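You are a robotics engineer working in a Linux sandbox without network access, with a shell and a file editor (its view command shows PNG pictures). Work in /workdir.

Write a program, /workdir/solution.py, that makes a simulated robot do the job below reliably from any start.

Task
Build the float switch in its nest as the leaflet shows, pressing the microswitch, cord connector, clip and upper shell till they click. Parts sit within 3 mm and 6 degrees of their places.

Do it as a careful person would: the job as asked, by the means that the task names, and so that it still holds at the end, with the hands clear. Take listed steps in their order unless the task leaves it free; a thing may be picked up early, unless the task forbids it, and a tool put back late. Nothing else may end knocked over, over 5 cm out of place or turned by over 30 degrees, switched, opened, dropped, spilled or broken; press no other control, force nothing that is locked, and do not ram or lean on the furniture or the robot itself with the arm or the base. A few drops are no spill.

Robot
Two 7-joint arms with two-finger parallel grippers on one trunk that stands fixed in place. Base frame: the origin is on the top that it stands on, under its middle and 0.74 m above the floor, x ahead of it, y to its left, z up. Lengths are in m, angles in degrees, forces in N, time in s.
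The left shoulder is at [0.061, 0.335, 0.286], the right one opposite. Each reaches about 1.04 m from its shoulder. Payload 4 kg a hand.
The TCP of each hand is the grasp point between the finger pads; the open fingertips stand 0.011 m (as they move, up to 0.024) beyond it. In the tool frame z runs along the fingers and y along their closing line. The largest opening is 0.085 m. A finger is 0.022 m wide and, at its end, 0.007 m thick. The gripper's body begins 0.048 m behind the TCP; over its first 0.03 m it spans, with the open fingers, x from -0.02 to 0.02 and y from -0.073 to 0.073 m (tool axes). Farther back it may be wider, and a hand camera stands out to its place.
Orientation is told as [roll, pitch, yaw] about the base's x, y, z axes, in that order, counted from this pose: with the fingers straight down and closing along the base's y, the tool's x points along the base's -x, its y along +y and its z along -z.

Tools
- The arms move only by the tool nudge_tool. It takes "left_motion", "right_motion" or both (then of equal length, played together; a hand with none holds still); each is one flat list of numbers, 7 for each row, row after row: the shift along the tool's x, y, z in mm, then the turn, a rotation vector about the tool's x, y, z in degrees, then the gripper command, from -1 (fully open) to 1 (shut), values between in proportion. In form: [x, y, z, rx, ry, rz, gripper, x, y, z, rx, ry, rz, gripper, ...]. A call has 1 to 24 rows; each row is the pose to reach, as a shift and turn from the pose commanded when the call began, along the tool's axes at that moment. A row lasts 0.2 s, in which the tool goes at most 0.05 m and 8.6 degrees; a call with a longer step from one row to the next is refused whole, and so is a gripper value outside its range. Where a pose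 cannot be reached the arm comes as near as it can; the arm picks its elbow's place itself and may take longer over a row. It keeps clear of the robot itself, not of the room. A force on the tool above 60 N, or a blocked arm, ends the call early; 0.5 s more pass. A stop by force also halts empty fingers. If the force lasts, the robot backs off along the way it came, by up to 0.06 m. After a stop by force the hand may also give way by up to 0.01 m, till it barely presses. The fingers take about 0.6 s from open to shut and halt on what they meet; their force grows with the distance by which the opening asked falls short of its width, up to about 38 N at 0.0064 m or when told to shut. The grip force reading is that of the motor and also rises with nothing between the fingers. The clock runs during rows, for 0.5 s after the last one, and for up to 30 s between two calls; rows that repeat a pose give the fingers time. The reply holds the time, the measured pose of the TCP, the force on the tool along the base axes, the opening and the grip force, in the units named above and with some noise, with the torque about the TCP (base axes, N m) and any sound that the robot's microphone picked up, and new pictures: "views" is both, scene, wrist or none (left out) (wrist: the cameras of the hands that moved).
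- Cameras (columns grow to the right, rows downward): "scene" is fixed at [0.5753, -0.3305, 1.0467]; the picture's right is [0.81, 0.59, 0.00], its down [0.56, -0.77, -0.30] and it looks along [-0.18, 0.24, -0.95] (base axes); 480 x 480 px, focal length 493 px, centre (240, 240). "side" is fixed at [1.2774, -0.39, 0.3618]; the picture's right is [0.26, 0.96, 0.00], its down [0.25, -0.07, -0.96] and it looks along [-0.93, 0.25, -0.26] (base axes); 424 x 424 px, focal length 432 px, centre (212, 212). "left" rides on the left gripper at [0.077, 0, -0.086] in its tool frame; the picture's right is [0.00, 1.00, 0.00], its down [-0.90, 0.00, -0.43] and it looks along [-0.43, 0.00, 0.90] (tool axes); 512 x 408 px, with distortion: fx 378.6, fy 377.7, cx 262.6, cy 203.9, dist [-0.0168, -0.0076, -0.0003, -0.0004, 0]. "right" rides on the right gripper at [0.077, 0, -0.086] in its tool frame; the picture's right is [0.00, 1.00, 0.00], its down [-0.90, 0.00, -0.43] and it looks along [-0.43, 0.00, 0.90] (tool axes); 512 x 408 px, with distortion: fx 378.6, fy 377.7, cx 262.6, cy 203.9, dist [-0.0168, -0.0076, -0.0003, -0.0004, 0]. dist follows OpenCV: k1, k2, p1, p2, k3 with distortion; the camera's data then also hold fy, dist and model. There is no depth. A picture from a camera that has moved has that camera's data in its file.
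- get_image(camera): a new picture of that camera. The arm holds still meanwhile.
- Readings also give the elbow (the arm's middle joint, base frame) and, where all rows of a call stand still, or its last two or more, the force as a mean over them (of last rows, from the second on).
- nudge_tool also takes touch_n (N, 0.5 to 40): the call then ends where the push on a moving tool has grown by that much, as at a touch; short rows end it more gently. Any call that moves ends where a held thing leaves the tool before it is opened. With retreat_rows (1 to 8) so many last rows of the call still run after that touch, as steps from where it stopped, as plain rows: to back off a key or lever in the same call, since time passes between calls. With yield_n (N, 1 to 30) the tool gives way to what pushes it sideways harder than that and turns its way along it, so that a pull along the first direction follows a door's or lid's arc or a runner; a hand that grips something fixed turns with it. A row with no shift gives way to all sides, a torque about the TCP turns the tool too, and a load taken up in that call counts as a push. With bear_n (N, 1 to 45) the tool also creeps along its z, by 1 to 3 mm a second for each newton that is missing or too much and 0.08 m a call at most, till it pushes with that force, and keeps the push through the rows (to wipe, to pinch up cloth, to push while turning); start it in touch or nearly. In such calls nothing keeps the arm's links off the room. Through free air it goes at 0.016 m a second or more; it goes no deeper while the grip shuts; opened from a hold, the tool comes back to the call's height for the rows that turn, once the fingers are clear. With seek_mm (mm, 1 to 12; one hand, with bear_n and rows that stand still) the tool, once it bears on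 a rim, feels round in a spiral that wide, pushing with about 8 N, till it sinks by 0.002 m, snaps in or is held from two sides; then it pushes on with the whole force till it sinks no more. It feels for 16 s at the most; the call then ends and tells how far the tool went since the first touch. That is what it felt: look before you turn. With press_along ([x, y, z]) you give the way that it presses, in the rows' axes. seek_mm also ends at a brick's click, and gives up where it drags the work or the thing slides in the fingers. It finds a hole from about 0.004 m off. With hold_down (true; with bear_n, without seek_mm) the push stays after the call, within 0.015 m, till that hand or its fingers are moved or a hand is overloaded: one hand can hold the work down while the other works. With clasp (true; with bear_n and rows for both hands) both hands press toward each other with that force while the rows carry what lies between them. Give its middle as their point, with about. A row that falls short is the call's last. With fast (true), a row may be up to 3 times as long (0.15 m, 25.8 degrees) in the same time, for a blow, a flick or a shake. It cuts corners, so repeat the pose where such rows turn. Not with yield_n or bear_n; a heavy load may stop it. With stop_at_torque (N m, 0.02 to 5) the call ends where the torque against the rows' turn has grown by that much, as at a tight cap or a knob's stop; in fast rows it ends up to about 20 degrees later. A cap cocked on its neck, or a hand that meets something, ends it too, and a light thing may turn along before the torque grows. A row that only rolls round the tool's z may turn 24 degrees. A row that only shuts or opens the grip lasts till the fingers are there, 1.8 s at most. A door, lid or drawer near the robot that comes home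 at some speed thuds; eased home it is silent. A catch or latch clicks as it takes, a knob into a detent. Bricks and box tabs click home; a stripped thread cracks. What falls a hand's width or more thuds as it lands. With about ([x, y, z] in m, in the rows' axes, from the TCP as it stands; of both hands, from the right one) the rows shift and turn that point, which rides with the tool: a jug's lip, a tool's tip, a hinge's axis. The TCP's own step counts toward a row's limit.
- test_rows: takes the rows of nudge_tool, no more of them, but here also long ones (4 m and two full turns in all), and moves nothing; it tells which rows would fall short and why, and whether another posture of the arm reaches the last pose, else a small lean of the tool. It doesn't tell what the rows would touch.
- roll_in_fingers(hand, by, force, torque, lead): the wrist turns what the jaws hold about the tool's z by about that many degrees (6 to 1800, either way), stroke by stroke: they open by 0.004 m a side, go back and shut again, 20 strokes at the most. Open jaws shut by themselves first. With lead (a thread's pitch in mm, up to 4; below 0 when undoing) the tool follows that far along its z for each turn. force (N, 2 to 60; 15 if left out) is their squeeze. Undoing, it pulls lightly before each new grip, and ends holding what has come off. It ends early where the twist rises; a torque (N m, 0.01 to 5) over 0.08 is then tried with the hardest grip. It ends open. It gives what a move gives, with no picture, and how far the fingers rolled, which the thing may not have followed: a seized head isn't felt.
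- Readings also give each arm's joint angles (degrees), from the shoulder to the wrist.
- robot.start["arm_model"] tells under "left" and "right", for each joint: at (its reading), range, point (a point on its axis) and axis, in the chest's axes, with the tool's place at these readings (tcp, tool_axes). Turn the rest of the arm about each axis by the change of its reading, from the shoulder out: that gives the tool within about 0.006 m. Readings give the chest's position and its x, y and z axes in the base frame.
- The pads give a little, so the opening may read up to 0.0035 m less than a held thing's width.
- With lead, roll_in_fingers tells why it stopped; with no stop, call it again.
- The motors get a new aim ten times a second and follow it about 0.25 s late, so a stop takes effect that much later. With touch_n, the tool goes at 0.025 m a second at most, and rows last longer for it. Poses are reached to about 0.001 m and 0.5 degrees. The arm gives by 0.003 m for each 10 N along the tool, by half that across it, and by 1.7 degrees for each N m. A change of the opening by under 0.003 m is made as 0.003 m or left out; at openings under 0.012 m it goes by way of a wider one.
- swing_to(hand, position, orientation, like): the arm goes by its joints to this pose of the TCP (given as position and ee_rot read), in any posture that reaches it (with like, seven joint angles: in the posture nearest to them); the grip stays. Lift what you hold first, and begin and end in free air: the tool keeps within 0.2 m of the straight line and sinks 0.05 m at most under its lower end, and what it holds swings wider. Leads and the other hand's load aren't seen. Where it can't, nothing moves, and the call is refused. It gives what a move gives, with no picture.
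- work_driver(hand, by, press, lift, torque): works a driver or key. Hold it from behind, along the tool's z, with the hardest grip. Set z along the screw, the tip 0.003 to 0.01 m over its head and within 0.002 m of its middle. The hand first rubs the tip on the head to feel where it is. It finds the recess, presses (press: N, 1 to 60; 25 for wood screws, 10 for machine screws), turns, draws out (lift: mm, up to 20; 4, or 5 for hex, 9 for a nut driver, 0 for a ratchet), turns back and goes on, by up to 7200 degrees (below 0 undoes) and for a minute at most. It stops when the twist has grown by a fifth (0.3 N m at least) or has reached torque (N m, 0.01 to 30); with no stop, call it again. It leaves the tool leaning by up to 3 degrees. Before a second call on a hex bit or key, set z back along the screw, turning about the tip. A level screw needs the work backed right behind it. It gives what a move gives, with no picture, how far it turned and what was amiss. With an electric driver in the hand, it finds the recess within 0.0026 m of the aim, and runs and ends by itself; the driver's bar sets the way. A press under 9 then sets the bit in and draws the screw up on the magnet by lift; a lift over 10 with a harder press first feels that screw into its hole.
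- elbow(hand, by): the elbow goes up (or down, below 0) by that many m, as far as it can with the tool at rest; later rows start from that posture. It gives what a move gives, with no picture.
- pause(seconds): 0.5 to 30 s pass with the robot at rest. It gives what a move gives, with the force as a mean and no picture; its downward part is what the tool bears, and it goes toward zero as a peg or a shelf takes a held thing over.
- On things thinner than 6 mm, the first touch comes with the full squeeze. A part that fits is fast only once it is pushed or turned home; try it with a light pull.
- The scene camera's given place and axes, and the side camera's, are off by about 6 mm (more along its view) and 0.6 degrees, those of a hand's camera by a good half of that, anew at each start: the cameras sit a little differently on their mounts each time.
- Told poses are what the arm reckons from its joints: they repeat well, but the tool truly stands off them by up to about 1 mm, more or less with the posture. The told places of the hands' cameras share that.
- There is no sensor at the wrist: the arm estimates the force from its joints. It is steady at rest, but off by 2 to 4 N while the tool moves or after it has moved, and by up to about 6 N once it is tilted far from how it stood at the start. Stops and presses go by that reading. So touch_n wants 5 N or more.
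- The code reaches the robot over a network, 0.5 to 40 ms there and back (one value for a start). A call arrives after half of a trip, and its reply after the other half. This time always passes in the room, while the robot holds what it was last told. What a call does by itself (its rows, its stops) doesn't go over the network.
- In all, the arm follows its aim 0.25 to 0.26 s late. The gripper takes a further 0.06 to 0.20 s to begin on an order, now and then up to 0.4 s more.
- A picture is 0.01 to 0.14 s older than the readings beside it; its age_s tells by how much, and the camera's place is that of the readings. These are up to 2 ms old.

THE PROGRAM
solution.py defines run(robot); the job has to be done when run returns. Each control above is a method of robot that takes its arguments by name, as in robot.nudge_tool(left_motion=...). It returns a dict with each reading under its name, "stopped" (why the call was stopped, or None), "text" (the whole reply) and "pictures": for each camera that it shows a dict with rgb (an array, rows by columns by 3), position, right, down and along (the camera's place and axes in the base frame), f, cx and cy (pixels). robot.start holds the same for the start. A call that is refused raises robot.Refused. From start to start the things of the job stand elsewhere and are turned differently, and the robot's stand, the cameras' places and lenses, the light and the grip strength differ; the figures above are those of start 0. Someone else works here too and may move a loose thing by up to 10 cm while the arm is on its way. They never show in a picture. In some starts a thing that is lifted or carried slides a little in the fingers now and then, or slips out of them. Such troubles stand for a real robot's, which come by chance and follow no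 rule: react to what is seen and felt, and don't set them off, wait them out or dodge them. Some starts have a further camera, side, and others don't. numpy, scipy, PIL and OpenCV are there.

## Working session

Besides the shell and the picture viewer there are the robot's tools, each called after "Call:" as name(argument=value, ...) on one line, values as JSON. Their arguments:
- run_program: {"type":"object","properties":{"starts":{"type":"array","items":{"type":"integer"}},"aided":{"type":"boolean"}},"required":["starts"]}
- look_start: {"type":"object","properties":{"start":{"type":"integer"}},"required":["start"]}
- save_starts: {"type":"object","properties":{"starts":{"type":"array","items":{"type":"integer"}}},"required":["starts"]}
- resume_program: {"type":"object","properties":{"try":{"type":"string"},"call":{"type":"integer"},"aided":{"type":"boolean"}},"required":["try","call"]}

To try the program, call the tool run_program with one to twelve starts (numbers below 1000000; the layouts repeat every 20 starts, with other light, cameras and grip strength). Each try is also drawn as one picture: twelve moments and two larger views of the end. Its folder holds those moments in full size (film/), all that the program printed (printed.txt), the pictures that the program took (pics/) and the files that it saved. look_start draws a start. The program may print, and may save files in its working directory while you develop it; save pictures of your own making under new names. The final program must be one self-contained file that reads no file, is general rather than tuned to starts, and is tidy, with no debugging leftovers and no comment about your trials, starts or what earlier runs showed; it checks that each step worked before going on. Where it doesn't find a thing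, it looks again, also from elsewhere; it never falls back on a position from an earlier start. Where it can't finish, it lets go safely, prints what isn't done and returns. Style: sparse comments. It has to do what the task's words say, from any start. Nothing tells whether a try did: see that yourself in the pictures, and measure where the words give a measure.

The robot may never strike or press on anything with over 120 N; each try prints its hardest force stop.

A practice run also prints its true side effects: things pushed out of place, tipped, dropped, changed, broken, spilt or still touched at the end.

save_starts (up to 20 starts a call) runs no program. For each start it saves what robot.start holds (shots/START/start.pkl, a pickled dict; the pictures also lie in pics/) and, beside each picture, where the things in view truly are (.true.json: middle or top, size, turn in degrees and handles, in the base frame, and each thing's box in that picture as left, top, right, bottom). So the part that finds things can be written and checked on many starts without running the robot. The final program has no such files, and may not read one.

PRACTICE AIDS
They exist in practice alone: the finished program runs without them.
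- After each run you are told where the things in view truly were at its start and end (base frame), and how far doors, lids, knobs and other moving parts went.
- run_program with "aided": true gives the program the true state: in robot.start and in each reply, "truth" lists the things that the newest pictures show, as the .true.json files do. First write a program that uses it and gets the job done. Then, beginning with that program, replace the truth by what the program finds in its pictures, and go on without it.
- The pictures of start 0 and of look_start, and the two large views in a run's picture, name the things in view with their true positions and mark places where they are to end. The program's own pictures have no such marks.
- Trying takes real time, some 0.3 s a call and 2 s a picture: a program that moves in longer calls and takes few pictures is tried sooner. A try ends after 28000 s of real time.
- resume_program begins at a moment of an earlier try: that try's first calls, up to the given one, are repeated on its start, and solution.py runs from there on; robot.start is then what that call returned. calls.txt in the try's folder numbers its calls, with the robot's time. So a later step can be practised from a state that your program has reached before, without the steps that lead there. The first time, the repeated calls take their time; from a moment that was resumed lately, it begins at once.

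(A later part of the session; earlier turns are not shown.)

```bash
cd /workdir && cat src/30_view.py src/35_chart.py
```

```text
# ---------------------------------------------------------------- pictures

def log_colour(rgb):
    r, g, b = np.moveaxis(np.log(rgb + 8), -1, 0)
    return np.stack([(r + g + b) / 3, r - g, b - g], axis=-1).astype(np.float32)


def bench_colour(colours):
    """The bench is the greenest large surface in a picture."""
    if len(colours) < 50:
        return np.zeros(3, np.float32)
    grey = colours[:, 1] + colours[:, 2]
    bench = np.median(colours[grey <= np.percentile(grey, 50)], axis=0)
    off = np.linalg.norm(colours[:, 1:] - bench[1:], axis=1)
    return np.median(colours[off <= max(0.05, off.min())], axis=0)


class View:
    """A picture with its camera; a hand camera's pose follows its arm's calibration."""

    def __init__(self, picture, arm=None):
        axes = np.array([picture['right'], picture['down'], picture['along']], float).T
        self.told = frame(Rotation.from_matrix(axes).as_matrix(), picture['position'])
        self.arm, self.body = arm, None
        self.f = np.array([picture['f'], picture.get('fy', picture['f'])], float)
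        self.c = np.array([picture['cx'], picture['cy']], float) - (0 if arm else 0.5)
        self.dist = np.array(picture.get('dist', np.zeros(5)), float)
        self.rgb = np.asarray(picture['rgb'])[..., :3].astype(np.float32)
        self.size = np.array(self.rgb.shape[1::-1])
        light = self.rgb.mean(2)
        r, g, b = self.rgb.transpose(2, 0, 1) / (light + 25)
        tint = cv2.GaussianBlur(np.dstack([r - g, (r + g) / 2 - b]), (0, 0), 0.9)
        shade = cv2.GaussianBlur(2 * np.sqrt((light + 25) / 130), (0, 0), 0.6)
        self.features = np.dstack([shade, 1.3 * tint[..., 0], 0.9 * tint[..., 1]])
        self.tool = self.told @ inv(CAMERA)
        self.fingers = finger_model(arm.width).faces(self.tool) if arm else np.zeros((0, 3, 3))

    @property
    def pose(self):
        return self.told @ self.arm.mount if self.arm else self.told

    def oriented(self):
        """Saturated contrast across eight directions, spread by a pixel or two."""
        gx, gy = (cv2.Sobel(self.features, cv2.CV_32F, *d) / 8 for d in ((1, 0), (0, 1)))
        c = np.array([np.linalg.norm(gx * math.cos(a) + gy * math.sin(a), axis=2) for a in np.arange(8) * np.pi / 8])
        c = np.maximum(c - 0.5 * np.roll(c, 4, axis=0), 0)
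        return np.array([cv2.GaussianBlur(cv2.dilate(m, np.ones((3, 3))), (0, 0), 0.8) for m in c / (c + 0.04)])

    def pixels(self, cam):
        x, y = (cam[..., :2] / np.maximum(cam[..., 2:], 0.01)).T
        k1, k2, p1, p2, k3 = self.dist
        r2 = np.minimum(x * x + y * y, 1.5)
        s = 1 + r2 * (k1 + r2 * (k2 + r2 * k3))
        bent = np.array([x * s + 2 * p1 * x * y + p2 * (r2 + 2 * x * x), y * s + p1 * (r2 + 2 * y * y) + 2 * p2 * x * y])
        return bent.T * self.f + self.c

    def project(self, pts):
        return self.pixels(apply(inv(self.pose), pts))

    def ground(self, uv, z=0.0):
        """Where the rays through pixels meet a level plane."""
        K = np.array([[self.f[0], 0, self.c[0]], [0, self.f[1], self.c[1]], [0, 0, 1]])
        xy = cv2.undistortPoints(np.array(uv, float).reshape(-1, 1, 2), K, self.dist)[:, 0]
        T = self.pose
        rays = np.c_[xy, np.ones(len(xy))] @ T[:3, :3].T
        return (T[:3, 3] + rays * ((z - T[2, 3]) / np.minimum(rays[:, 2:], -0.01))).reshape(*np.shape(uv)[:-1], 3)

    def inside(self, uv, margin=0):
        return np.all((uv >= margin) & (uv <= self.size - 1 - margin), axis=-1)

    def covered(self, spheres=(), faces=()):
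        """A mask of the pixels behind the fingers, some spheres and some triangles."""
        mask = np.zeros(self.size[::-1], np.uint8)
        for *centre, radius in spheres:
            x, y, z = apply(inv(self.pose), centre)
            if z > radius and math.hypot(x, y) < 1.2 * z:
                uv = self.project([centre])[0]
                cv2.circle(mask, (int(uv[0]), int(uv[1])), int(self.f[0] * radius * math.hypot(x, y, z) / z ** 2), 1, -1)
        triangles = np.vstack([self.fingers, *faces])
        cam = apply(inv(self.pose), triangles.reshape(-1, 3))
        uv = np.clip(self.pixels(cam), -3000, 3000).reshape(-1, 3, 2)
        for corners in uv[(cam[:, 2].reshape(-1, 3) > 0.01).all(1)]:
            cv2.fillConvexPoly(mask, np.round(corners).astype(np.int32), 1)
        return cv2.dilate(mask, np.ones((3, 3))).astype(np.float32)

    def sample(self, image, uv):
        flat = uv.reshape(-1, uv.shape[-2], 2).astype(np.float32)
        out = cv2.remap(image, flat[..., 0], flat[..., 1], cv2.INTER_LINEAR, borderMode=cv2.BORDER_REPLICATE)
        return out.reshape(uv.shape[:-1] + image.shape[2:])


class Edges:
    """A model's visible edge points in one view, with the picture's contrast across each."""
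    STEP = 0.5

    def __init__(self, view, model, T, reach, others=(), spacing=3.5):
        self.view, self.reach = view, reach
        eye = view.pose[:3, 3]
        local_eye = apply(inv(T), eye)
        self.scale = np.linalg.norm(local_eye - model.middle) / view.f[0]
        local, along = model.outline(local_eye, spacing * self.scale)
        pts = apply(T, local)
        uv = view.project(pts)
        tangent = unit(view.project(apply(T, local + 1e-4 * along)) - uv)
        normal = tangent[:, ::-1] * [1, -1]
        keep = view.inside(uv, 4) & ~hidden(eye, pts, model.faces(T))
        cover = np.vstack([view.fingers, *others])
        if len(cover) and keep.any():
            across = normal @ view.pose[:3, :2].T * 2.5 * self.scale
            lifted = pts + unit(eye - pts) * 0.001
            keep &= ~(hidden(eye, lifted + across, cover) | hidden(eye, lifted - across, cover))
        self.local, self.uv, self.normal, tangent = local[keep], uv[keep], normal[keep], tangent[keep]
        self.offsets = np.arange(-reach - 1, reach + 1.01, self.STEP)
        self.contrast = np.zeros((len(self.uv), len(self.offsets)))
        if reach and len(self.uv):
            spots = self.uv[:, None] + self.offsets[None, :, None] * self.normal[:, None]
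            profile = np.mean([view.sample(view.features, spots + k * tangent[:, None])
                               for k in (-1.5, -0.5, 0.5, 1.5)], axis=0)
            self.contrast[:, 1:-1] = np.linalg.norm(profile[:, 2:] - profile[:, :-2], axis=2)

    def moved(self, T):
        """How far each point lies along its normal at another pose, in pixels."""
        return ((self.view.project(apply(T, self.local)) - self.uv) * self.normal).sum(1)

    def match(self, spread):
        """The offset of the likeliest contrast peak for each point, and its weight."""
        c = self.contrast
        peak = np.zeros(c.shape, bool)
        peak[:, 2:-2] = (c[:, 2:-2] >= c[:, 1:-3]) & (c[:, 2:-2] > c[:, 3:-1])
        merit = peak * c / (c + 0.1) * np.exp(-0.5 * (self.offsets / spread) ** 2)
        k = np.clip(merit.argmax(1), 1, c.shape[1] - 2)
        i = np.arange(len(c))
        a, b, e = c[i, k - 1], c[i, k], c[i, k + 1]
        fine = np.clip(0.5 * (a - e) / np.minimum(a - 2 * b + e, -1e-6), -0.5, 0.5)
        return self.offsets[k] + fine * self.STEP, (merit[i, k] > 0) * b ** 2 / (b ** 2 + 0.04 ** 2)


def fit(views, model, T, sigma, anchor=None, others=(), spreads=(3, 2, 1.3, 1, 0.8)):
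    """The pose near T that lays a model's edges on the pictures' edges, and the share of them found.

    sigma is how far T may be off (mm and degrees) along and about the anchor's axes.
    """
    anchor = T if anchor is None else anchor
    scale = np.r_[np.multiply(sigma[:3], MM), np.radians(sigma[3:])]
    x, found = np.zeros(6), [0.0]

    def at(x):
        return anchor @ twist(x * scale) @ inv(anchor) @ T

    for spread in spreads:
        H, b, found = np.eye(6), -x, []
        for view in views:
            edges = Edges(view, model, at(x), int(2 * spread + 2), others)
            if len(edges.uv) > 5:
                d, w = edges.match(spread)
                found += list(w * np.exp(-0.5 * (d / 0.7) ** 2))
                w = w / (1 + (d / (0.6 * spread)) ** 2) ** 2
                J = np.array([edges.moved(at(x + 0.01 * u)) for u in np.eye(6)]) / 0.01
                H, b = H + (J * w) @ J.T, b + J @ (w * d)
        x = x + np.linalg.solve(H, b)
    return at(x), float(np.sum(found) / max(len(found), 25))


def search(view, model, poses, reach, others=(), level=True):
    """Slides each pose over the picture by up to reach (m); the best places, best first, with their scores."""
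    eye = view.pose[:3, 3]
    r = int(np.clip(reach * view.f[0] / np.linalg.norm(eye - poses[0][:3, 3]), 2, 70))
    windows = np.lib.stride_tricks.sliding_window_view(
        np.pad(view.oriented, ((0, 0), (r, r), (r, r))), (2 * r + 1, 2 * r + 1), axis=(1, 2))
    ranked = []
    for T in poses:
        edges = Edges(view, model, T, 0, others, spacing=3 + np.ptp(model.vertices) / 0.04)
        if len(edges.uv) < 8:
            ranked.append((0.0, T))
            continue
        u, v = np.round(edges.uv).astype(int).T
        k = np.round(np.arctan2(edges.normal[:, 1], edges.normal[:, 0]) * 8 / np.pi).astype(int) % 8
        score = windows[k, v, u].sum(0) / (len(u) + 5)
        best = np.array(np.unravel_index(score.argmax(), score.shape))[::-1] - r
        middle = apply(T, model.middle)
        if level:
            by = view.ground(view.project(middle[None]) + best, middle[2])[0] - middle
        else:
            by = view.pose[:3, :2] @ (best / view.f) * ((middle - eye) @ view.pose[:3, 2])
        ranked.append((float(score.max()), shift(*by) @ T))
    return sorted(ranked, key=lambda item: -item[0])



def refine(view, model, T, reach, sigma, others=(), yaws=(0,)):
    """A short search about a pose, then a fit."""
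    _, T = search(view, model, [shift(*T[:3, 3]) @ turn(z=a) @ frame(T[:3, :3]) for a in yaws], reach, others)[0]
    return fit([view], model, T, sigma, others=others)


def best_of(results):
    return max(results, key=lambda result: result[1])
class Chart:
    """A picture laid flat on the bench, as brightness, redness and blueness relative to the bench's own."""
    CELL = 0.002

    def __init__(self, view, spheres, faces=()):
        corners = view.ground(oblong(0, view.size[0], 0, view.size[1]))[:, :2]
        self.origin = np.clip(corners.min(0), (-0.25, -0.9), (1.0, 0.6))
        far = np.clip(corners.max(0), self.origin + 0.05, (1.1, 0.7))
        x, y = np.meshgrid(*(np.arange(a, b, self.CELL) for a, b in zip(self.origin, far)))
        pts = np.dstack([x, y, np.full(x.shape, 0.009)])
        uv = view.project(pts.reshape(-1, 3)).reshape(*x.shape, 2)
        self.known = view.inside(uv, 2) & (view.sample(view.covered(spheres, faces), uv) == 0)
        coarse = self.CELL * view.f[0] / max(view.pose[2, 3], 0.05)
        rgb = cv2.GaussianBlur(view.rgb, (0, 0), 0.45 * coarse) if coarse > 1.5 else view.rgb
        colour = log_colour(view.sample(rgb, uv))
        bench = bench_colour(colour[self.known])
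        plain = self.known & (np.linalg.norm((colour - bench) * [0.08, 1, 1], axis=2) < 0.05)
        self.colour = colour - bench - self.mean(colour - bench, plain, 0.018, 0.02)
        self.odd = np.clip(np.linalg.norm(self.colour * [0.25, 1, 1], axis=2) / 0.05 - 1, 0, 1)
        self.pts = pts

    def mean(self, image, where, size, floor=1e-3):
        w = where.astype(np.float32)
        total, weight = (cv2.GaussianBlur(m, (0, 0), size / self.CELL) for m in (image * w[..., None], w))
        return total / (weight + floor)[..., None]

    def band(self, image, inner, outer):
        """The mean of an image over a ring round each cell, and how much of that ring is in sight."""
        n = int(outer / self.CELL) + 1
        r = np.hypot(*np.mgrid[-n:n + 1, -n:n + 1]) * self.CELL
        kernel = ((r >= inner) & (r <= outer)).astype(np.float32)
        w = self.known.astype(np.float32)[..., None]
        sums = cv2.filter2D(np.dstack([np.atleast_3d(image) * w, w]), -1, kernel / kernel.sum(),
                            borderType=cv2.BORDER_CONSTANT)
        return sums[..., :-1] / (sums[..., -1:] + 1e-3), sums[..., -1]

    def mismatch(self, part, spot):
        """How far the colour at a spot is from a part's."""
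        near = self.known & (np.linalg.norm(self.pts[..., :2] - spot[:2], axis=2) < part.core)
        return float(part.mismatch(self.colour[near].mean(0))) if near.any() else math.inf

    def spots(self, part):
        """Places that look like a part, as (misfit, position), the likeliest first."""
        core, seen = self.band(self.colour, 0, part.core)
        around, seen_around = self.band(self.odd, part.radius + 0.004, part.radius + 0.01)
        misfit = part.mismatch(core) + (4 * around[..., 0]) ** 2 + 6 * (1 - seen) + 2 * (1 - seen_around)
        misfit = cv2.GaussianBlur(np.where(seen > 0.3, misfit, 50).astype(np.float32), (0, 0), 0.6)
        lowest = (misfit == ndimage.minimum_filter(misfit, int(2 * part.radius / self.CELL) + 7)) & (misfit < 16)
        found = []
        for row, column in zip(*np.nonzero(lowest)):
            n = int(part.radius / self.CELL)
            near = np.s_[max(row - n, 0):row + n + 1, max(column - n, 0):column + n + 1]
            w = np.exp((misfit[row, column] - misfit[near]) / 3)
            found.append((float(misfit[row, column]), np.tensordot(w, self.pts[near]) / w.sum() * [1, 1, 0]))
        return sorted(found, key=lambda spot: spot[0])

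    def pattern(self, image, patches, yaws, allowed=lambda pts, yaw: True):
        """Where weighted polygons (mm) best match an image that runs from -1 to 1: a pose and a score."""
        image = cv2.blur((image * self.known).astype(np.float32), (2, 2))[::2, ::2]
        pts, cell = self.pts[::2, ::2], 2 * self.CELL / MM
        n = int(max(np.linalg.norm(p, axis=1).max() for p, _ in patches) / cell) + 1
        best = (np.eye(4), -1.0)
        for yaw in yaws:
            kernel = np.zeros((4 * (2 * n + 1),) * 2, np.float32)
            for polygon, weight in patches:
                corners = 4 * (polygon @ turn(z=yaw)[:2, :2].T / cell + n) + 1.5
                cv2.fillPoly(kernel, [np.round(corners).astype(np.int32)], weight)
            kernel = cv2.resize(kernel, (2 * n + 1,) * 2, interpolation=cv2.INTER_AREA)
            score = cv2.filter2D(image, -1, kernel / np.abs(kernel).sum(), borderType=cv2.BORDER_CONSTANT)
            score = score * allowed(pts, yaw)
            if score.max() > best[1]:
                x, y, _ = pts.reshape(-1, 3)[score.argmax()]
                best = (shift(x, y) @ turn(z=yaw), float(score.max()))
        return best

    def nest(self):
        bright = np.clip(self.colour[..., 0] / 0.12 - 1.2, -1, 1)
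        patches = [(oblong(-92, 102, -62, 62), -1), (oblong(-80, 90, -50, 50), 1), (egg(SHELL, 7), -2), (egg(SHELL), 0)]
        T, _ = self.pattern(bright, patches, range(0, 360, 8))
        return self.pattern(bright, patches, heading(T) + np.r_[-6:7:2, 174:187:2])

    def leaflet(self, nest):
        """The middle of the leaflet's foot, with +y toward its back."""
        light, red, blue = np.moveaxis(self.colour, 2, 0)
        paper = np.clip(np.minimum(light / 0.12 - 1.2, (0.055 - blue) / 0.02), -1, 1)
        patches = [(oblong(-230, 230, -25, 15), -1), (oblong(-210, 210, 0, 15), 1.7)]

        def faces_nest(pts, yaw):
            across, depth = np.moveaxis((pts - nest[:3, 3]) @ turn(z=yaw)[:3, :2], 2, 0)
            return (0.06 < depth) & (depth < 0.45) & (np.abs(across) < 0.35)

        T, _ = self.pattern(paper, patches, range(0, 360, 4), faces_nest)
        return self.pattern(paper, patches, heading(T) + np.arange(-3, 4), faces_nest)
```

```bash
cd /workdir && cat src/40_arm.py src/50_cell.py
```

```text
# ---------------------------------------------------------------- arms

def hand_spheres(opening):
    """Spheres (x, y, z, radius in the tool frame) that cover the gripper and its cameras."""
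    half = opening / 2
    rows = [(0, 0, -0.125, 0.045), (0, 0, -0.08, 0.043), (0.077, 0, -0.092, 0.028), (0.05, 0, -0.12, 0.025),
            (0.05, 0.025, -0.165, 0.032), (0.05, -0.025, -0.165, 0.032), (-0.05, 0, -0.11, 0.028)]
    for s in (-1, 1):
        rows += [(0, s * (half + 0.005), 0.005, 0.013), (0, s * (half + 0.012), -0.02, 0.017),
                 (0, s * (half * 0.5 + 0.033), -0.055, 0.022)]
    return np.array(rows)


HAND_POINTS = np.vstack([sphere[:3] + sphere[3] * unit(np.array(list(itertools.product((-1, 0, 1), repeat=3))))
                         for sphere in hand_spheres(0)[:7]])
MAST = np.array([(0, 0, 0.03, 0.06), (0.055, 0, 0.09, 0.04), (-0.08, 0, 0.1, 0.05), (-0.1, 0, 0.72, 0.11)]
                + [(-0.005 - 0.2 * z, 0, z, 0.035) for z in np.arange(0.1, 0.7, 0.04)])


def gap(a, b):
    """Least distance between two sets of spheres."""
    return (np.linalg.norm(a[:, None, :3] - b[None, :, :3], axis=2) - a[:, None, 3] - b[None, :, 3]).min()


class Chain:
    """Kinematics of one arm in the base frame."""

    def __init__(self, start, side):
        m = start['arm_model'][side]
        chest = frame(np.array(start['chest axes'], float).T, start['chest position'])
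        self.mirror = 1 if side == 'right' else -1
        self.at = np.array(m['at'], float)
        self.low, self.high = np.array(m['range'], float).T
        self.point = apply(chest, m['point'])
        self.axis = unit(np.array(m['axis'], float) @ chest[:3, :3].T)
        self.tool = chest @ frame(Rotation.from_matrix(np.array(m['tool_axes']).T).as_matrix(), m['tcp'])
        self.K = np.array([np.cross(np.eye(3), a) for a in self.axis])
        self.K2 = self.K @ self.K
        self.foot = self.point[0, :2]

    def forward(self, q):
        a = np.radians(q - self.at)[:, None, None]
        steps = np.eye(3) + np.sin(a) * self.K + (1 - np.cos(a)) * self.K2
        R, t = np.eye(3), np.zeros(3)
        pts, axes = np.empty((7, 3)), np.empty((7, 3))
        for i in range(7):
            pts[i], axes[i] = R @ self.point[i] + t, R @ self.axis[i]
            R = R @ steps[i]
            t = pts[i] - R @ self.point[i]
        return frame(R, t) @ self.tool, pts, axes

    def solve(self, T, swivel=0.0, seed=None):
        """Elbow-up joint angles for a tool pose, with the third joint at swivel; None if out of reach."""
        wrist = T[:3, 3] - 0.3095 * T[:3, 2]
        out = wrist - [*self.foot, self.point[1, 2]]
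        span = np.linalg.norm(out)
        if not 0.247 < span < 0.728:
            return None
        if seed is None:
            j1 = self.mirror * math.degrees(math.atan2(out[1], out[0]))
            j4 = 180 - math.degrees(math.acos((0.2758 - span ** 2) / 0.2645))
            j2 = math.degrees(math.acos(out[2] / span) - math.acos((0.0783 + span ** 2) / (0.8416 * span)))
            j7 = wrap(self.mirror * heading(T) - j1)
            seed = [j1, j2, 0, j4, 0, 180 - j2 - j4, j7]
        q = np.array(seed, float)
        free = np.arange(7) != 2
        for _ in range(60):
            q[2] += np.clip(swivel - q[2], -10, 10)
            now, pts, axes = self.forward(q)
            e = np.r_[T[:3, 3] - now[:3, 3], 0.3 * np.radians(rotvec(T @ inv(now)))]
            if np.linalg.norm(e) < 1e-4 and q[2] == swivel:
                q[6] = wrap(q[6])
                return q if self.within(q) else None
            J = np.vstack([np.cross(axes, now[:3, 3] - pts).T, 0.3 * axes.T])[:, free]
            dq = J.T @ np.linalg.solve(J @ J.T + 2e-5 * np.eye(6), e)
            q[free] += np.degrees(dq * min(1, 0.3 / np.abs(dq).max()))
        return None

    def within(self, q):
        margin = np.array([5, 5, 5, 1, 5, 3, 8])
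        return bool(np.all(q > self.low + margin) and np.all(q < self.high - margin))

    def spheres(self, q, opening=0.085):
        """Spheres over the base, the links and the hand, and the tool's pose."""
        T, pts, _ = self.forward(q)
        base = np.array([(*self.foot, z, 0.055) for z in np.arange(0.03, 0.32, 0.045)])
        links = [np.c_[np.linspace(pts[a], pts[b], n)[1:], np.full(n - 1, r)]
                 for a, b, n, r in ((1, 3, 9, 0.058), (3, 5, 8, 0.053), (5, 6, 5, 0.046))]
        hand = hand_spheres(opening)
        hand[:, :3] = apply(T, hand[:, :3])
        return base, np.vstack(links), hand, T


class Arm:
    """One arm: its readings, its camera, straight moves of the tool and planned swings."""

    def __init__(self, cell, side):
        self.cell, self.side = cell, side
        self.chain = Chain(cell.robot.start, side)
        self.command, self.load = -1.0, None
        self.mount, self.calibrated = np.eye(4), False
        self.offsets = [np.zeros(3)]
        self.view(cell.robot.start['pictures'][side])
        self.offsets.pop(0)
        self.aim = self.pose

    def read(self, key):
        return np.array(self.cell.last[f'{self.side}_{key}'], float)

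    @property
    def offset(self):
        """The told TCP stands a little off the told camera, which agrees better with the pictures."""
        return np.mean(self.offsets, axis=0)

    @property
    def pose(self):
        return shift(*self.read('position') - self.offset) @ turn(*self.read('ee_rot')) @ DOWN

    @property
    def joints(self):
        return self.read('joint angles')

    @property
    def width(self):
        return float(self.read('width'))

    @property
    def other(self):
        return next(a for a in self.cell.arms if a is not self)

    def view(self, picture):
        view = View(picture, self)
        self.offsets.append(self.read('position') - view.tool[:3, 3])
        return view

    def look(self):
        return self.view(self.cell.robot.get_image(camera=self.side)['pictures'][self.side])

    def calibrate(self):
        """Finds how the camera sits on the hand from its pictures of the finger pads."""
        found = []
        for width in (0.07, 0.055, 0.04, 0.025, 0.06, 0.045, 0.03):
            self.open(width)
            view, pads = self.look(), pad_model(self.width)
            view.fingers = view.fingers[:0]
            _, T = search(view, pads, [view.tool @ shift(z=z * MM) for z in range(-12, 13, 4)], 0.014, level=False)[0]
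            T, share = fit([view], pads, T, (5, 5, 5, 0.35, 0.35, 0.35), view.tool, spreads=(4, 3, 2, 1.3, 1, 0.8, 0.8))
            mount = inv(CAMERA) @ inv(T) @ view.pose
            note('mount', self.side, mount[:3, 3] / MM, rotvec(mount), share)  # dbg
            if share > 0.45:
                found.append(np.r_[mount[:3, 3], np.radians(rotvec(mount))])
            if len(found) == 4:
                self.mount, self.calibrated = twist(np.median(found, axis=0)), True
                return
        raise Trouble(f'the {self.side} camera does not show its fingers')

    def check(self):
        stopped = self.cell.last['stopped']
        halted = stopped and 'as was asked' not in stopped
        if halted:
            self.aim = self.pose
        if self.load and self.width < max(self.load.width - 0.005, 0.002):
            part, self.load = self.load.part, None
            part.lose(apply(self.pose, (0, 0, 0.02)))
            raise Trouble(f'the {part.name} slipped out of the fingers')
        if halted:
            raise Trouble(stopped)

    def arrive(self):
        """In free air the commanded pose, which rows count from, is near the measured one."""
        off = inv(self.aim) @ self.pose
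        if np.linalg.norm(off[:3, 3]) > 0.0018 or np.linalg.norm(rotvec(off)) > 0.9:
            note('NOTE resync', pose_text(off))  # dbg
            self.aim = self.pose

    def rows(self, poses, **options):
        """Plays poses of the tool; tells whether it ran to the end rather than stopping at a touch."""
        steps = [inv(self.aim) @ T for T in poses]
        flat = [float(v) for D in steps for v in (*D[:3, 3] / MM, *rotvec(D), self.command)]
        stopped = self.cell.call('nudge_tool', **{f'{self.side}_motion': flat}, **options)['stopped']
        passed = [self.aim] + self.through(poses, 0.0001) if stopped else poses[-1:]
        here = self.pose[:3, 3]
        self.aim = min(passed, key=lambda T: np.linalg.norm(T[:3, 3] - here))
        self.check()
        return not stopped

    def through(self, poses, pace):
        """Poses at most a pace apart that lead from the commanded one through some others."""
        steps = []
        for a, b in zip([self.aim, *poses], poses):
            D = inv(a) @ b
            v = np.r_[D[:3, 3], np.radians(rotvec(D))]
            n = max(1, math.ceil(np.linalg.norm(v[:3]) / pace), math.ceil(np.linalg.norm(v[3:]) / 0.1))
            steps += [a @ twist(v * i / n) for i in range(1, n + 1)]
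        return steps

    def play(self, poses, pace, **options):
        steps = self.through(poses, pace) + [poses[-1]]
        return all(self.rows(steps[i:i + 24], **options) for i in range(0, len(steps), 24))

    def rise(self, by, pace=0.02):
        self.play([shift(z=by) @ self.aim], pace)
        self.arrive()

    def rise_clear(self):
        """Takes the fingers and what they hold above everything on the bench."""
        pts = [finger_points(self.width)] + ([apply(self.load.pose, self.load.part.model.vertices)] if self.load else [])
        short = self.cell.headroom() - apply(self.pose, np.vstack(pts))[:, 2].min()
        if short > 0.004:
            self.rise(short)

    def approach(self, T):
        """Goes to a pose through what should be free air."""
        if not self.play([T], 0.005, touch_n=9):
            raise Trouble(f'the {self.side} hand met something on its way')
        self.arrive()

    def feel(self, *poses):
        """Goes slowly through some poses and stops at a touch; tells whether it got to the end."""
        return self.play(poses, 0.001, touch_n=7)

    def open(self, width):
        self.command, self.load = float(np.clip(1 - width / 0.0425, -1, 1)), None
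        self.rows([self.aim] * 2)

    def clearance(self, q, opening=0.085, others=None):
        """Least distance of the arm in a posture from the room, the mast and the other arm."""
        base, links, hand, _ = self.chain.spheres(q, opening)
        body = np.vstack([links, hand])
        others = self.other.joints if others is None else others
        fixed = np.vstack([MAST, *self.other.chain.spheres(others)[:3]])
        return min(gap(body, fixed), gap(hand, base), self.cell.room_gap(body))

    def path_clear(self, a, b, floor, opening, need):
        n = max(2, int(np.abs(b - a)[:6].max() / 3), int(abs(b[6] - a[6]) / 12))
        for q in np.linspace(a, b, n + 1)[1:]:
            if self.chain.forward(q)[0][2, 3] < floor or self.clearance(q, opening) < need:
                return False
        return True

    def level_path(self, a, b):
        """Postures between two others that keep the tool's height as on a straight line."""
        za, zb = (self.chain.forward(q)[0][2, 3] for q in (a, b))
        mid = (a + b) / 2
        T = self.chain.forward(mid)[0]
        sag = T[2, 3] - (za + zb) / 2
        if abs(sag) < 0.006 + 0.15 * abs(za - zb) or max(abs(a[2]), abs(b[2])) > 50:
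            return [b]
        q = self.chain.solve(shift(z=-sag) @ T, mid[2], mid)
        return [b] if q is None else self.level_path(a, q) + self.level_path(q, b)

    def route(self, goal, opening):
        start = self.joints
        ends = [self.chain.forward(q)[0] for q in (start, goal)]
        floor = min(T[2, 3] for T in ends) - 0.012
        need = min(0.012, self.clearance(start, opening) - 0.003, self.clearance(goal, opening) - 0.003)

        def through(vias):
            path = [start]
            for q in [*vias, goal]:
                path += self.level_path(path[-1], q)
            ok = all(self.path_clear(a, b, floor, opening, need) for a, b in zip(path, path[1:]))
            return path[1:] if ok else None

        path = through([])
        if path:
            return path
        rng = np.random.default_rng(0)
        for trial in range(400):
            spread = 0.04 + trial * 0.0008
            vias = []
            for share in ([rng.uniform(0.2, 0.8)] if trial % 3 == 0 else [rng.uniform(0, 0.3), rng.uniform(0.7, 1)]):
                q = start + share * (goal - start)
                p = self.chain.forward(q)[0][:3, 3] + rng.normal(size=3) * spread * [1, 1, 0]
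                p[2] = max(p[2], floor + 0.012) + max(0, rng.normal() * (spread - 0.06))
                via = self.chain.solve(shift(*p) @ DOWN @ turn(z=180), float(np.clip(q[2], -40, 40)))
                if via is None:
                    via = self.chain.solve(shift(*p) @ DOWN @ turn(z=90), float(np.clip(q[2], -40, 40)))
                if via is not None:
                    via[6] = (start[6] if share < 0.3 else goal[6]) if len(vias) or share < 0.3 else q[6]
                    vias.append(via)
            if vias and all(self.clearance(q, opening) > need for q in vias):
                path = through(vias)
                if path:
                    return path
        raise Trouble(f'no free way for the {self.side} arm')

    def swing(self, goal):
        for q in self.route(goal, max(self.width, 0.03)):
            T = self.chain.forward(q)[0]
            rpy = Rotation.from_matrix((T @ DOWN)[:3, :3]).as_euler('xyz', degrees=True)
            self.cell.call('swing_to', hand=self.side, position=(T[:3, 3] + self.offset).tolist(),
                           orientation=rpy.tolist(), like=q.tolist())
            self.aim = T
            self.arrive()
            self.check()

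    def posture(self, poses, opening=0.085, need=0.008, others=None):
        """Joint angles for the first pose, with an elbow that suits all of the poses, and a cost."""
        cost = None
        for swivel in (0, 20, -20, 40, -40):
            qs = []
            for T in poses:
                q = self.chain.solve(T, swivel, qs[-1] if qs else None)
                if q is None or (qs and abs(q[6] - qs[-1][6]) > 90):
                    break
                qs.append(q)
            else:
                room = min(self.clearance(q, opening, others) for q in qs)
                if room > need:
                    return qs[0], abs(swivel) / 40 + max(0, 0.04 - room) / 0.02
                cost = math.inf
        return None, cost

    def rests(self):
        """Folded postures that hold the hand high."""
        turns = (30, 60, 5) if self.side == 'left' else (-55, -20, 10)
        return [np.array([j1, -6, 0, 66, 0, 108, np.clip(self.joints[6], -150, 150)]) for j1 in turns]

    def go(self, goal):
        if np.abs(goal - self.joints).max() > 1.5:
            self.rise_clear()
            self.swing(goal)

    def park(self):
        if self.pose[2, 3] < 0.5:
            self.go(next((q for q in self.rests() if self.clearance(q) > 0.02), self.rests()[0]))


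# ---------------------------------------------------------------- the bench and what is on it
< truncated lines 331-337 >
..., -0.15)
LOOKOUTS = ((0, 0), (0.22, 0.08), (-0.22, 0.08), (0.2, -0.2), (-0.2, -0.2), (0, 0.1), (0, -0.15))
FLAT, LEANING = (4, 4, 0.5, 0.1, 0.1, 8), (2, 2, 2, 3, 3, 3)


def on_bench(pose):
    return lean(pose) < 1.5 and pose[2, 3] < 0.003


class Relief:
    """How high some triangles stand over each millimetre of the bench, with a margin round them."""
    CORNER, SIZE = np.array([-0.5, -1.0]), 1700

    def __init__(self, faces):
        heights, tops = np.zeros((self.SIZE, self.SIZE), np.float32), faces[..., 2].max(1)
        for k in np.argsort(tops):
            cv2.fillConvexPoly(heights, self.cells(faces[k]), float(tops[k]))
        self.heights = cv2.dilate(heights, cv2.getStructuringElement(cv2.MORPH_ELLIPSE, (5, 5)))

    def cells(self, pts):
        return np.clip(np.round((pts[:, :2] - self.CORNER) / MM), 0, self.SIZE - 1).astype(np.int32)

    def under(self, pts):
        column, row = self.cells(pts).T
        return self.heights[row, column]

    def room(self, pts):
        """The least height of some points over it."""
        return (pts[:, 2] - self.under(pts)).min()


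class Cell:
    """The robot, and where the nest, the leaflet and the parts were last seen."""

    def __init__(self, robot):
        self.robot, self.last, self.clicks = robot, robot.start, 0
        self.arms = [Arm(self, 'right'), Arm(self, 'left')]
        self.parts, self.built = leaflet_parts(), []
        self.nest = self.leaflet = self.scene_fix = self.charts = None

    def call(self, name, **arguments):
        self.last = getattr(self.robot, name)(**arguments)
        trace(self, name, arguments)  # dbg
        self.clicks += sum(line.count('snap') + line.count('click')
                           for line in self.last['text'].splitlines() if line.startswith('heard'))
        return self.last

    def room_gap(self, spheres):
        """Least distance of spheres from the leaflet and the wall behind it."""
        z, radius = spheres[:, 2], spheres[:, 3]
        if self.leaflet is None:
            return (z - radius - 0.24).min()
        across, depth, _ = apply(inv(self.leaflet), spheres[:, :3]).T
        slope = math.radians(SHEET_SLOPE)
        sheet = np.max([z * math.cos(slope) - depth * math.sin(slope), z - 0.27, np.abs(across) - 0.22], axis=0)
        back = self.nest[:2, 1] * np.sign(self.nest[:2, 1] @ self.leaflet[:2, 1])
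        wall = max(self.leaflet[:2, 3] @ back + 0.2, *(arm.chain.foot @ back + 0.11 for arm in self.arms))
        return (np.minimum(sheet, wall - spheres[:, :2] @ back) - radius).min()

    def relief(self, leave):
        """The nest and all parts but one."""
        faces = [NEST.faces(self.nest), BOLTS.faces(self.nest)]
        for part in self.parts:
            if part is not leave and part.pose is not None:
                faces.append(part.model.faces(part.pose))
            elif part is not leave and part.spot is not None:
                drum = loft([level(circle(0, 0, 0.7 * part.radius / MM), z) for z in (0, part.model.high[2] / MM)])
                faces.append(Model([drum]).faces(shift(*part.spot)))
        return Relief(np.vstack(faces))

    def top(self):
        """The height of what is built."""
        return max([NEST.high[2]] + [part.pose[2, 3] + part.model.high[2] for part in self.built])

    def headroom(self):
        """The height at which the fingers and their load pass over everything."""
        return max(self.top(), 0.029) + 0.025 + 0.025 * any(part.astray for part in self.parts)

    def body(self, viewer=None):
        """Spheres over the robot, but for the arm that holds the camera."""
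        spheres = [MAST[:-1]]
        for arm in self.arms:
            spheres += arm.chain.spheres(arm.joints, arm.width)[:1 if arm is viewer else 3]
        return np.vstack(spheres)

    def covers(self, leave=None):
        """The faces of the nest and of what is built in it."""
        return [NEST.faces(self.nest)] + [part.model.faces(part.pose) for part in self.built if part is not leave]

    def chart(self, view):
        fixed = [] if self.leaflet is None else [SHEET.faces(self.leaflet @ turn(x=SHEET_SLOPE)), *self.covers()]
        return Chart(view, self.body(view.arm) if view.body is None else view.body, fixed)

    def reach(self, arm, poses, opening):
        """A posture for the first of some poses, its cost, and where the other arm is to rest."""
        other = arm.other
        rests = ([other.joints] if other.pose[2, 3] > 0.5 else []) + other.rests()
        for k, rest in enumerate(rests):
            if other.clearance(rest, others=arm.rests()[0]) > 0.01:
                q, cost = arm.posture(poses, opening, others=rest)
                if q is not None:
                    return q, cost + 0.3 * k, rest
                if cost is None:
                    break
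        return None, math.inf, None

    def bring(self, arm, q, rest):
        if np.abs(arm.other.joints - rest)[:6].max() > 2:
            if arm.other.clearance(rest) < 0.01:
                arm.park()
            arm.other.go(rest)
        arm.go(q)
        if not arm.calibrated:
            arm.calibrate()

    def look_at(self, spot, height=0.07, after=None):
        """A hand camera's picture of a place, by the arm that gets there most easily; after a view, from another side."""
        options = []
        for arm in [after.arm] if after else self.arms:
            out = unit(np.r_[spot[:2] - arm.chain.foot, 0])
            for extra, back, tilt in ((0, 0, 0), (0, 0.04, 8), (0.03, 0.07, 20), (0.06, -0.06, -15), (0.08, 0.12, 32)):
                tip = shift(*spot * [1, 1, 0] - back * out + (height + extra) * UP)
                lean_out = twist(np.r_[0, 0, 0, math.radians(tilt) * np.cross(out, UP)])
                found = []
                for yaw in heading(arm.pose @ DOWN) + (np.arange(90, 271, 45) if after else np.arange(0, 360, 45)):
                    T = tip @ lean_out @ turn(z=yaw) @ DOWN @ shift(0.4 * (height - 0.07), 0, -0.02)
                    q, cost, rest = self.reach(arm, [T], 0.07)
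                    if q is not None:
                        travel = np.abs(q - arm.joints).max() / 90 + 0.5 * (arm.other.pose[2, 3] < 0.5)
                        found.append((cost + travel + abs(tilt) / 4, arm, q, rest))
                options += found
                if found:
                    break
        if not options:
            raise Trouble('no hand camera can get there')
        _, arm, q, rest = min(options, key=lambda option: option[0])
        self.bring(arm, q, rest)
        if arm.width < 0.02:
            arm.open(0.06)
        return arm.look()

    def overviews(self):
        """Pictures of the bench: the scene camera's, then a hand camera's from high over one place after another."""
        for arm in self.arms:
            arm.park()
        view = View(self.robot.get_image(camera='scene')['pictures']['scene'])
        view.told, view.body = self.scene_fix @ view.told, self.body()
        yield view
        for x, y in LOOKOUTS:
            try:
                view = self.look_at(apply(AHEAD if self.nest is None else self.nest, (x, y, 0)), 0.3)
            except Trouble:
                continue
            view.body = self.body(view.arm)
            yield view

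    def survey(self):
        """Finds the nest, the leaflet and the parts."""
        for arm in self.arms:
            if arm.pose[2, 3] < 0.35:
                arm.rise(0.36 - arm.pose[2, 3], pace=0.03)
        self.nest = self.leaflet = None
        self.scene_fix, views = np.eye(4), []
        for view in self.overviews():
            views.append(view)
            chart = self.chart(view)
            if self.nest is None:
                rough, score = chart.nest()
                note('nest', pose_text(rough), score)  # dbg
                if score < 0.62:
                    continue
                self.nest, by_scene = rough, view.arm is None
            leaflet, score = chart.leaflet(self.nest)
            note('leaflet', pose_text(leaflet), score)  # dbg
            if score > 0.5:
                self.leaflet = leaflet
                if self.measure_nest():
                    break
                self.nest = self.leaflet = None
        else:
            raise Trouble('the nest and the leaflet are not to be seen')
        if by_scene:
            self.scene_fix = shift(*(self.nest - rough)[:2, 3])
            views[0].told = self.scene_fix @ views[0].told
        if view.arm is None:
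            self.leaflet = self.scene_fix @ self.leaflet
        self.charts = [self.chart(view) for view in views]
        for part in self.parts:
            spots = sorted((spot for chart in self.charts for spot in chart.spots(part)), key=lambda spot: spot[0])
            part.spot = next((spot for misfit, spot in spots if misfit < 2), None)
            note('spot', part.name, part.spot, [round(m, 1) for m, _ in spots[:3]])  # dbg

    def measure_nest(self):
        """Takes a close look at the nest; tells whether it is there."""
        view, found = self.look_at(self.nest[:3, 3], 0.1), []
        for way in (0, 180):
            _, T = search(view, NEST, [self.nest @ turn(z=way + a) for a in range(-6, 7, 2)], 0.03)[0]
            found.append(refine(view, NEST, T, 0.015, (4, 4, 1, 0.1, 0.1, 2), yaws=range(-4, 5, 2)))
        self.nest, share = best_of(found)
        note('nest', pose_text(self.nest), share, [round(s, 2) for _, s in found])  # dbg
        return share > 0.45

    def home(self, part):
        """Where a part belongs, going by the built part that it sits in."""
        shell, cage, home = self.parts[0], self.parts[3], self.nest @ SEAT @ part.place
        base = cage if part.name in ('striker', 'steel ball', 'clip') else shell
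        return home if part is base else upright(base.pose @ inv(base.place) @ part.place, home[2, 3])

    def in_place(self, part, pose):
        """Whether a pose is a part's place, or just above it."""
        off = min((inv(self.home(part)) @ pose @ turn(z=a) for a in part.turns), key=lambda T: abs(heading(T)))
        square = part.round or np.linalg.norm(rotvec(off)) < 4.5
        return square and np.linalg.norm(off[:2, 3]) < 0.0024 and -0.002 < off[2, 3] < 0.0035

    def update(self, view):
        """Measures the nest again, and the shell and the cage, which have some play."""
        load = view.arm.load
        hand = [load.part.model.faces(view.tool @ load.pose)] if load else []
        sigma, others = (1.5, 1.5, 0.7, 0.05, 0.05, 0.5), self.covers()[1:] + hand
        nest, share = best_of([fit([view], NEST, self.nest, sigma, others=others),
                               refine(view, NEST, self.nest, 0.006, sigma, others, yaws=(-1, 0, 1))])
        text = 'nest moved %s %.2f' % (pose_text(inv(self.nest) @ nest), share)  # dbg
        moved = upright(nest, nest[2, 3]) @ inv(self.nest) if share > 0.4 else np.eye(4)
        self.nest = moved @ self.nest
        for part in self.built:
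            part.pose = moved @ part.pose
        for k, part in enumerate(self.built):
            if part.name in ('lower shell', 'ball cage'):
                T, share = fit([view], part.model, part.pose, (0.7, 0.7, 0.1, 0.05, 0.05, 0.7),
                               others=self.covers(part) + hand, spreads=(2, 1.5, 1, 0.8))
                text += ' / %s %s %.2f' % (part.name, pose_text(inv(self.home(part)) @ T), share)  # dbg
                if share > 0.42:
                    moved = upright(T, part.pose[2, 3]) @ inv(part.pose)
                    for later in self.built[k:]:
                        later.pose = moved @ later.pose
        note(text)  # dbg

    def track(self, view, part, reach):
        """Measures a part again that should be where it was."""
        flat = on_bench(part.pose)
        T, share = refine(view, part.model, part.pose, reach, FLAT if flat else LEANING, [] if flat else self.covers())
        note('track', pose_text(T), share)  # dbg
        if share < 0.25:
            raise Trouble(f'the {part.name} is no longer there')
        part.pose = frame(part.pose[:3, :3], T[:3, 3]) if part.round else T

    def recognise(self, view, chart, part, spot):
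        """The pose of a part that stands on the bench within 2 cm of a spot, or None."""
        yaws = [0] if part.round else range(0, 360 // len(part.turns), 8)
        found = []
        for _, T in search(view, part.model, [shift(*spot[:2]) @ turn(z=yaw) for yaw in yaws], 0.02):
            if len(found) < 4 and all(abs(wrap(heading(T) - heading(tried))) > 20 for tried, _ in found):
                found.append(refine(view, part.model, T, 0.006, FLAT, yaws=(0, -4, 4)))
        T, share = best_of(found)
        misfit = chart.mismatch(part, apply(T, part.model.middle))
        note('recognise', part.name, share, pose_text(T), 'colour', misfit)  # dbg
        return None if share < 0.3 or misfit > 1e9 else shift(*T[:3, 3]) if part.round else T

    def places(self, part):
        """Where to look for a part: where it was, then wherever a fresh overview shows something like it."""
        if part.spot is not None:
            yield part.spot
        for limit in (2.5, 6):
            for view in self.overviews():
                yield from [spot for misfit, spot in self.chart(view).spots(part)[:3] if misfit < limit]
            part.astray = True
            yield self.nest[:3, 3]

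    def find(self, part):
        """Measures where a part lies, and the parts that stand close by."""
        part.pose = None
        for spot in self.places(part):
            view = self.look_at(spot, 0.1 if part.astray else 0.07)
            chart = self.chart(view)
            if part.astray:
                poses = [self.recognise_astray(view, part)]
            else:
                poses = (self.recognise(view, chart, part, s) for s in [s for _, s in chart.spots(part)[:2]] + [spot])
            part.pose = next((T for T in poses if T is not None), None)
            if part.pose is not None:
                part.spot = apply(part.pose, part.model.middle) * [1, 1, 0]
                for other in self.parts:
                    if other is not part and other not in self.built:
                        self.notice(view, chart, other, part)
                return
        raise Trouble(f'the {part.name} is nowhere to be seen')

    def notice(self, view, chart, other, part):
        for misfit, spot in chart.spots(other)[:1]:
            if misfit < 3 and part.radius < np.linalg.norm(spot - part.spot) < part.radius + other.radius + 0.04:
                T = self.recognise(view, chart, other, spot)
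                if T is not None:
                    other.pose, other.spot = T, T[:3, 3]

    def recognise_astray(self, view, part):
        chart = self.chart(view)
        for _, spot in chart.spots(part)[:2]:
            T = self.recognise(view, chart, part, spot)
            if T is not None:
                return T
```

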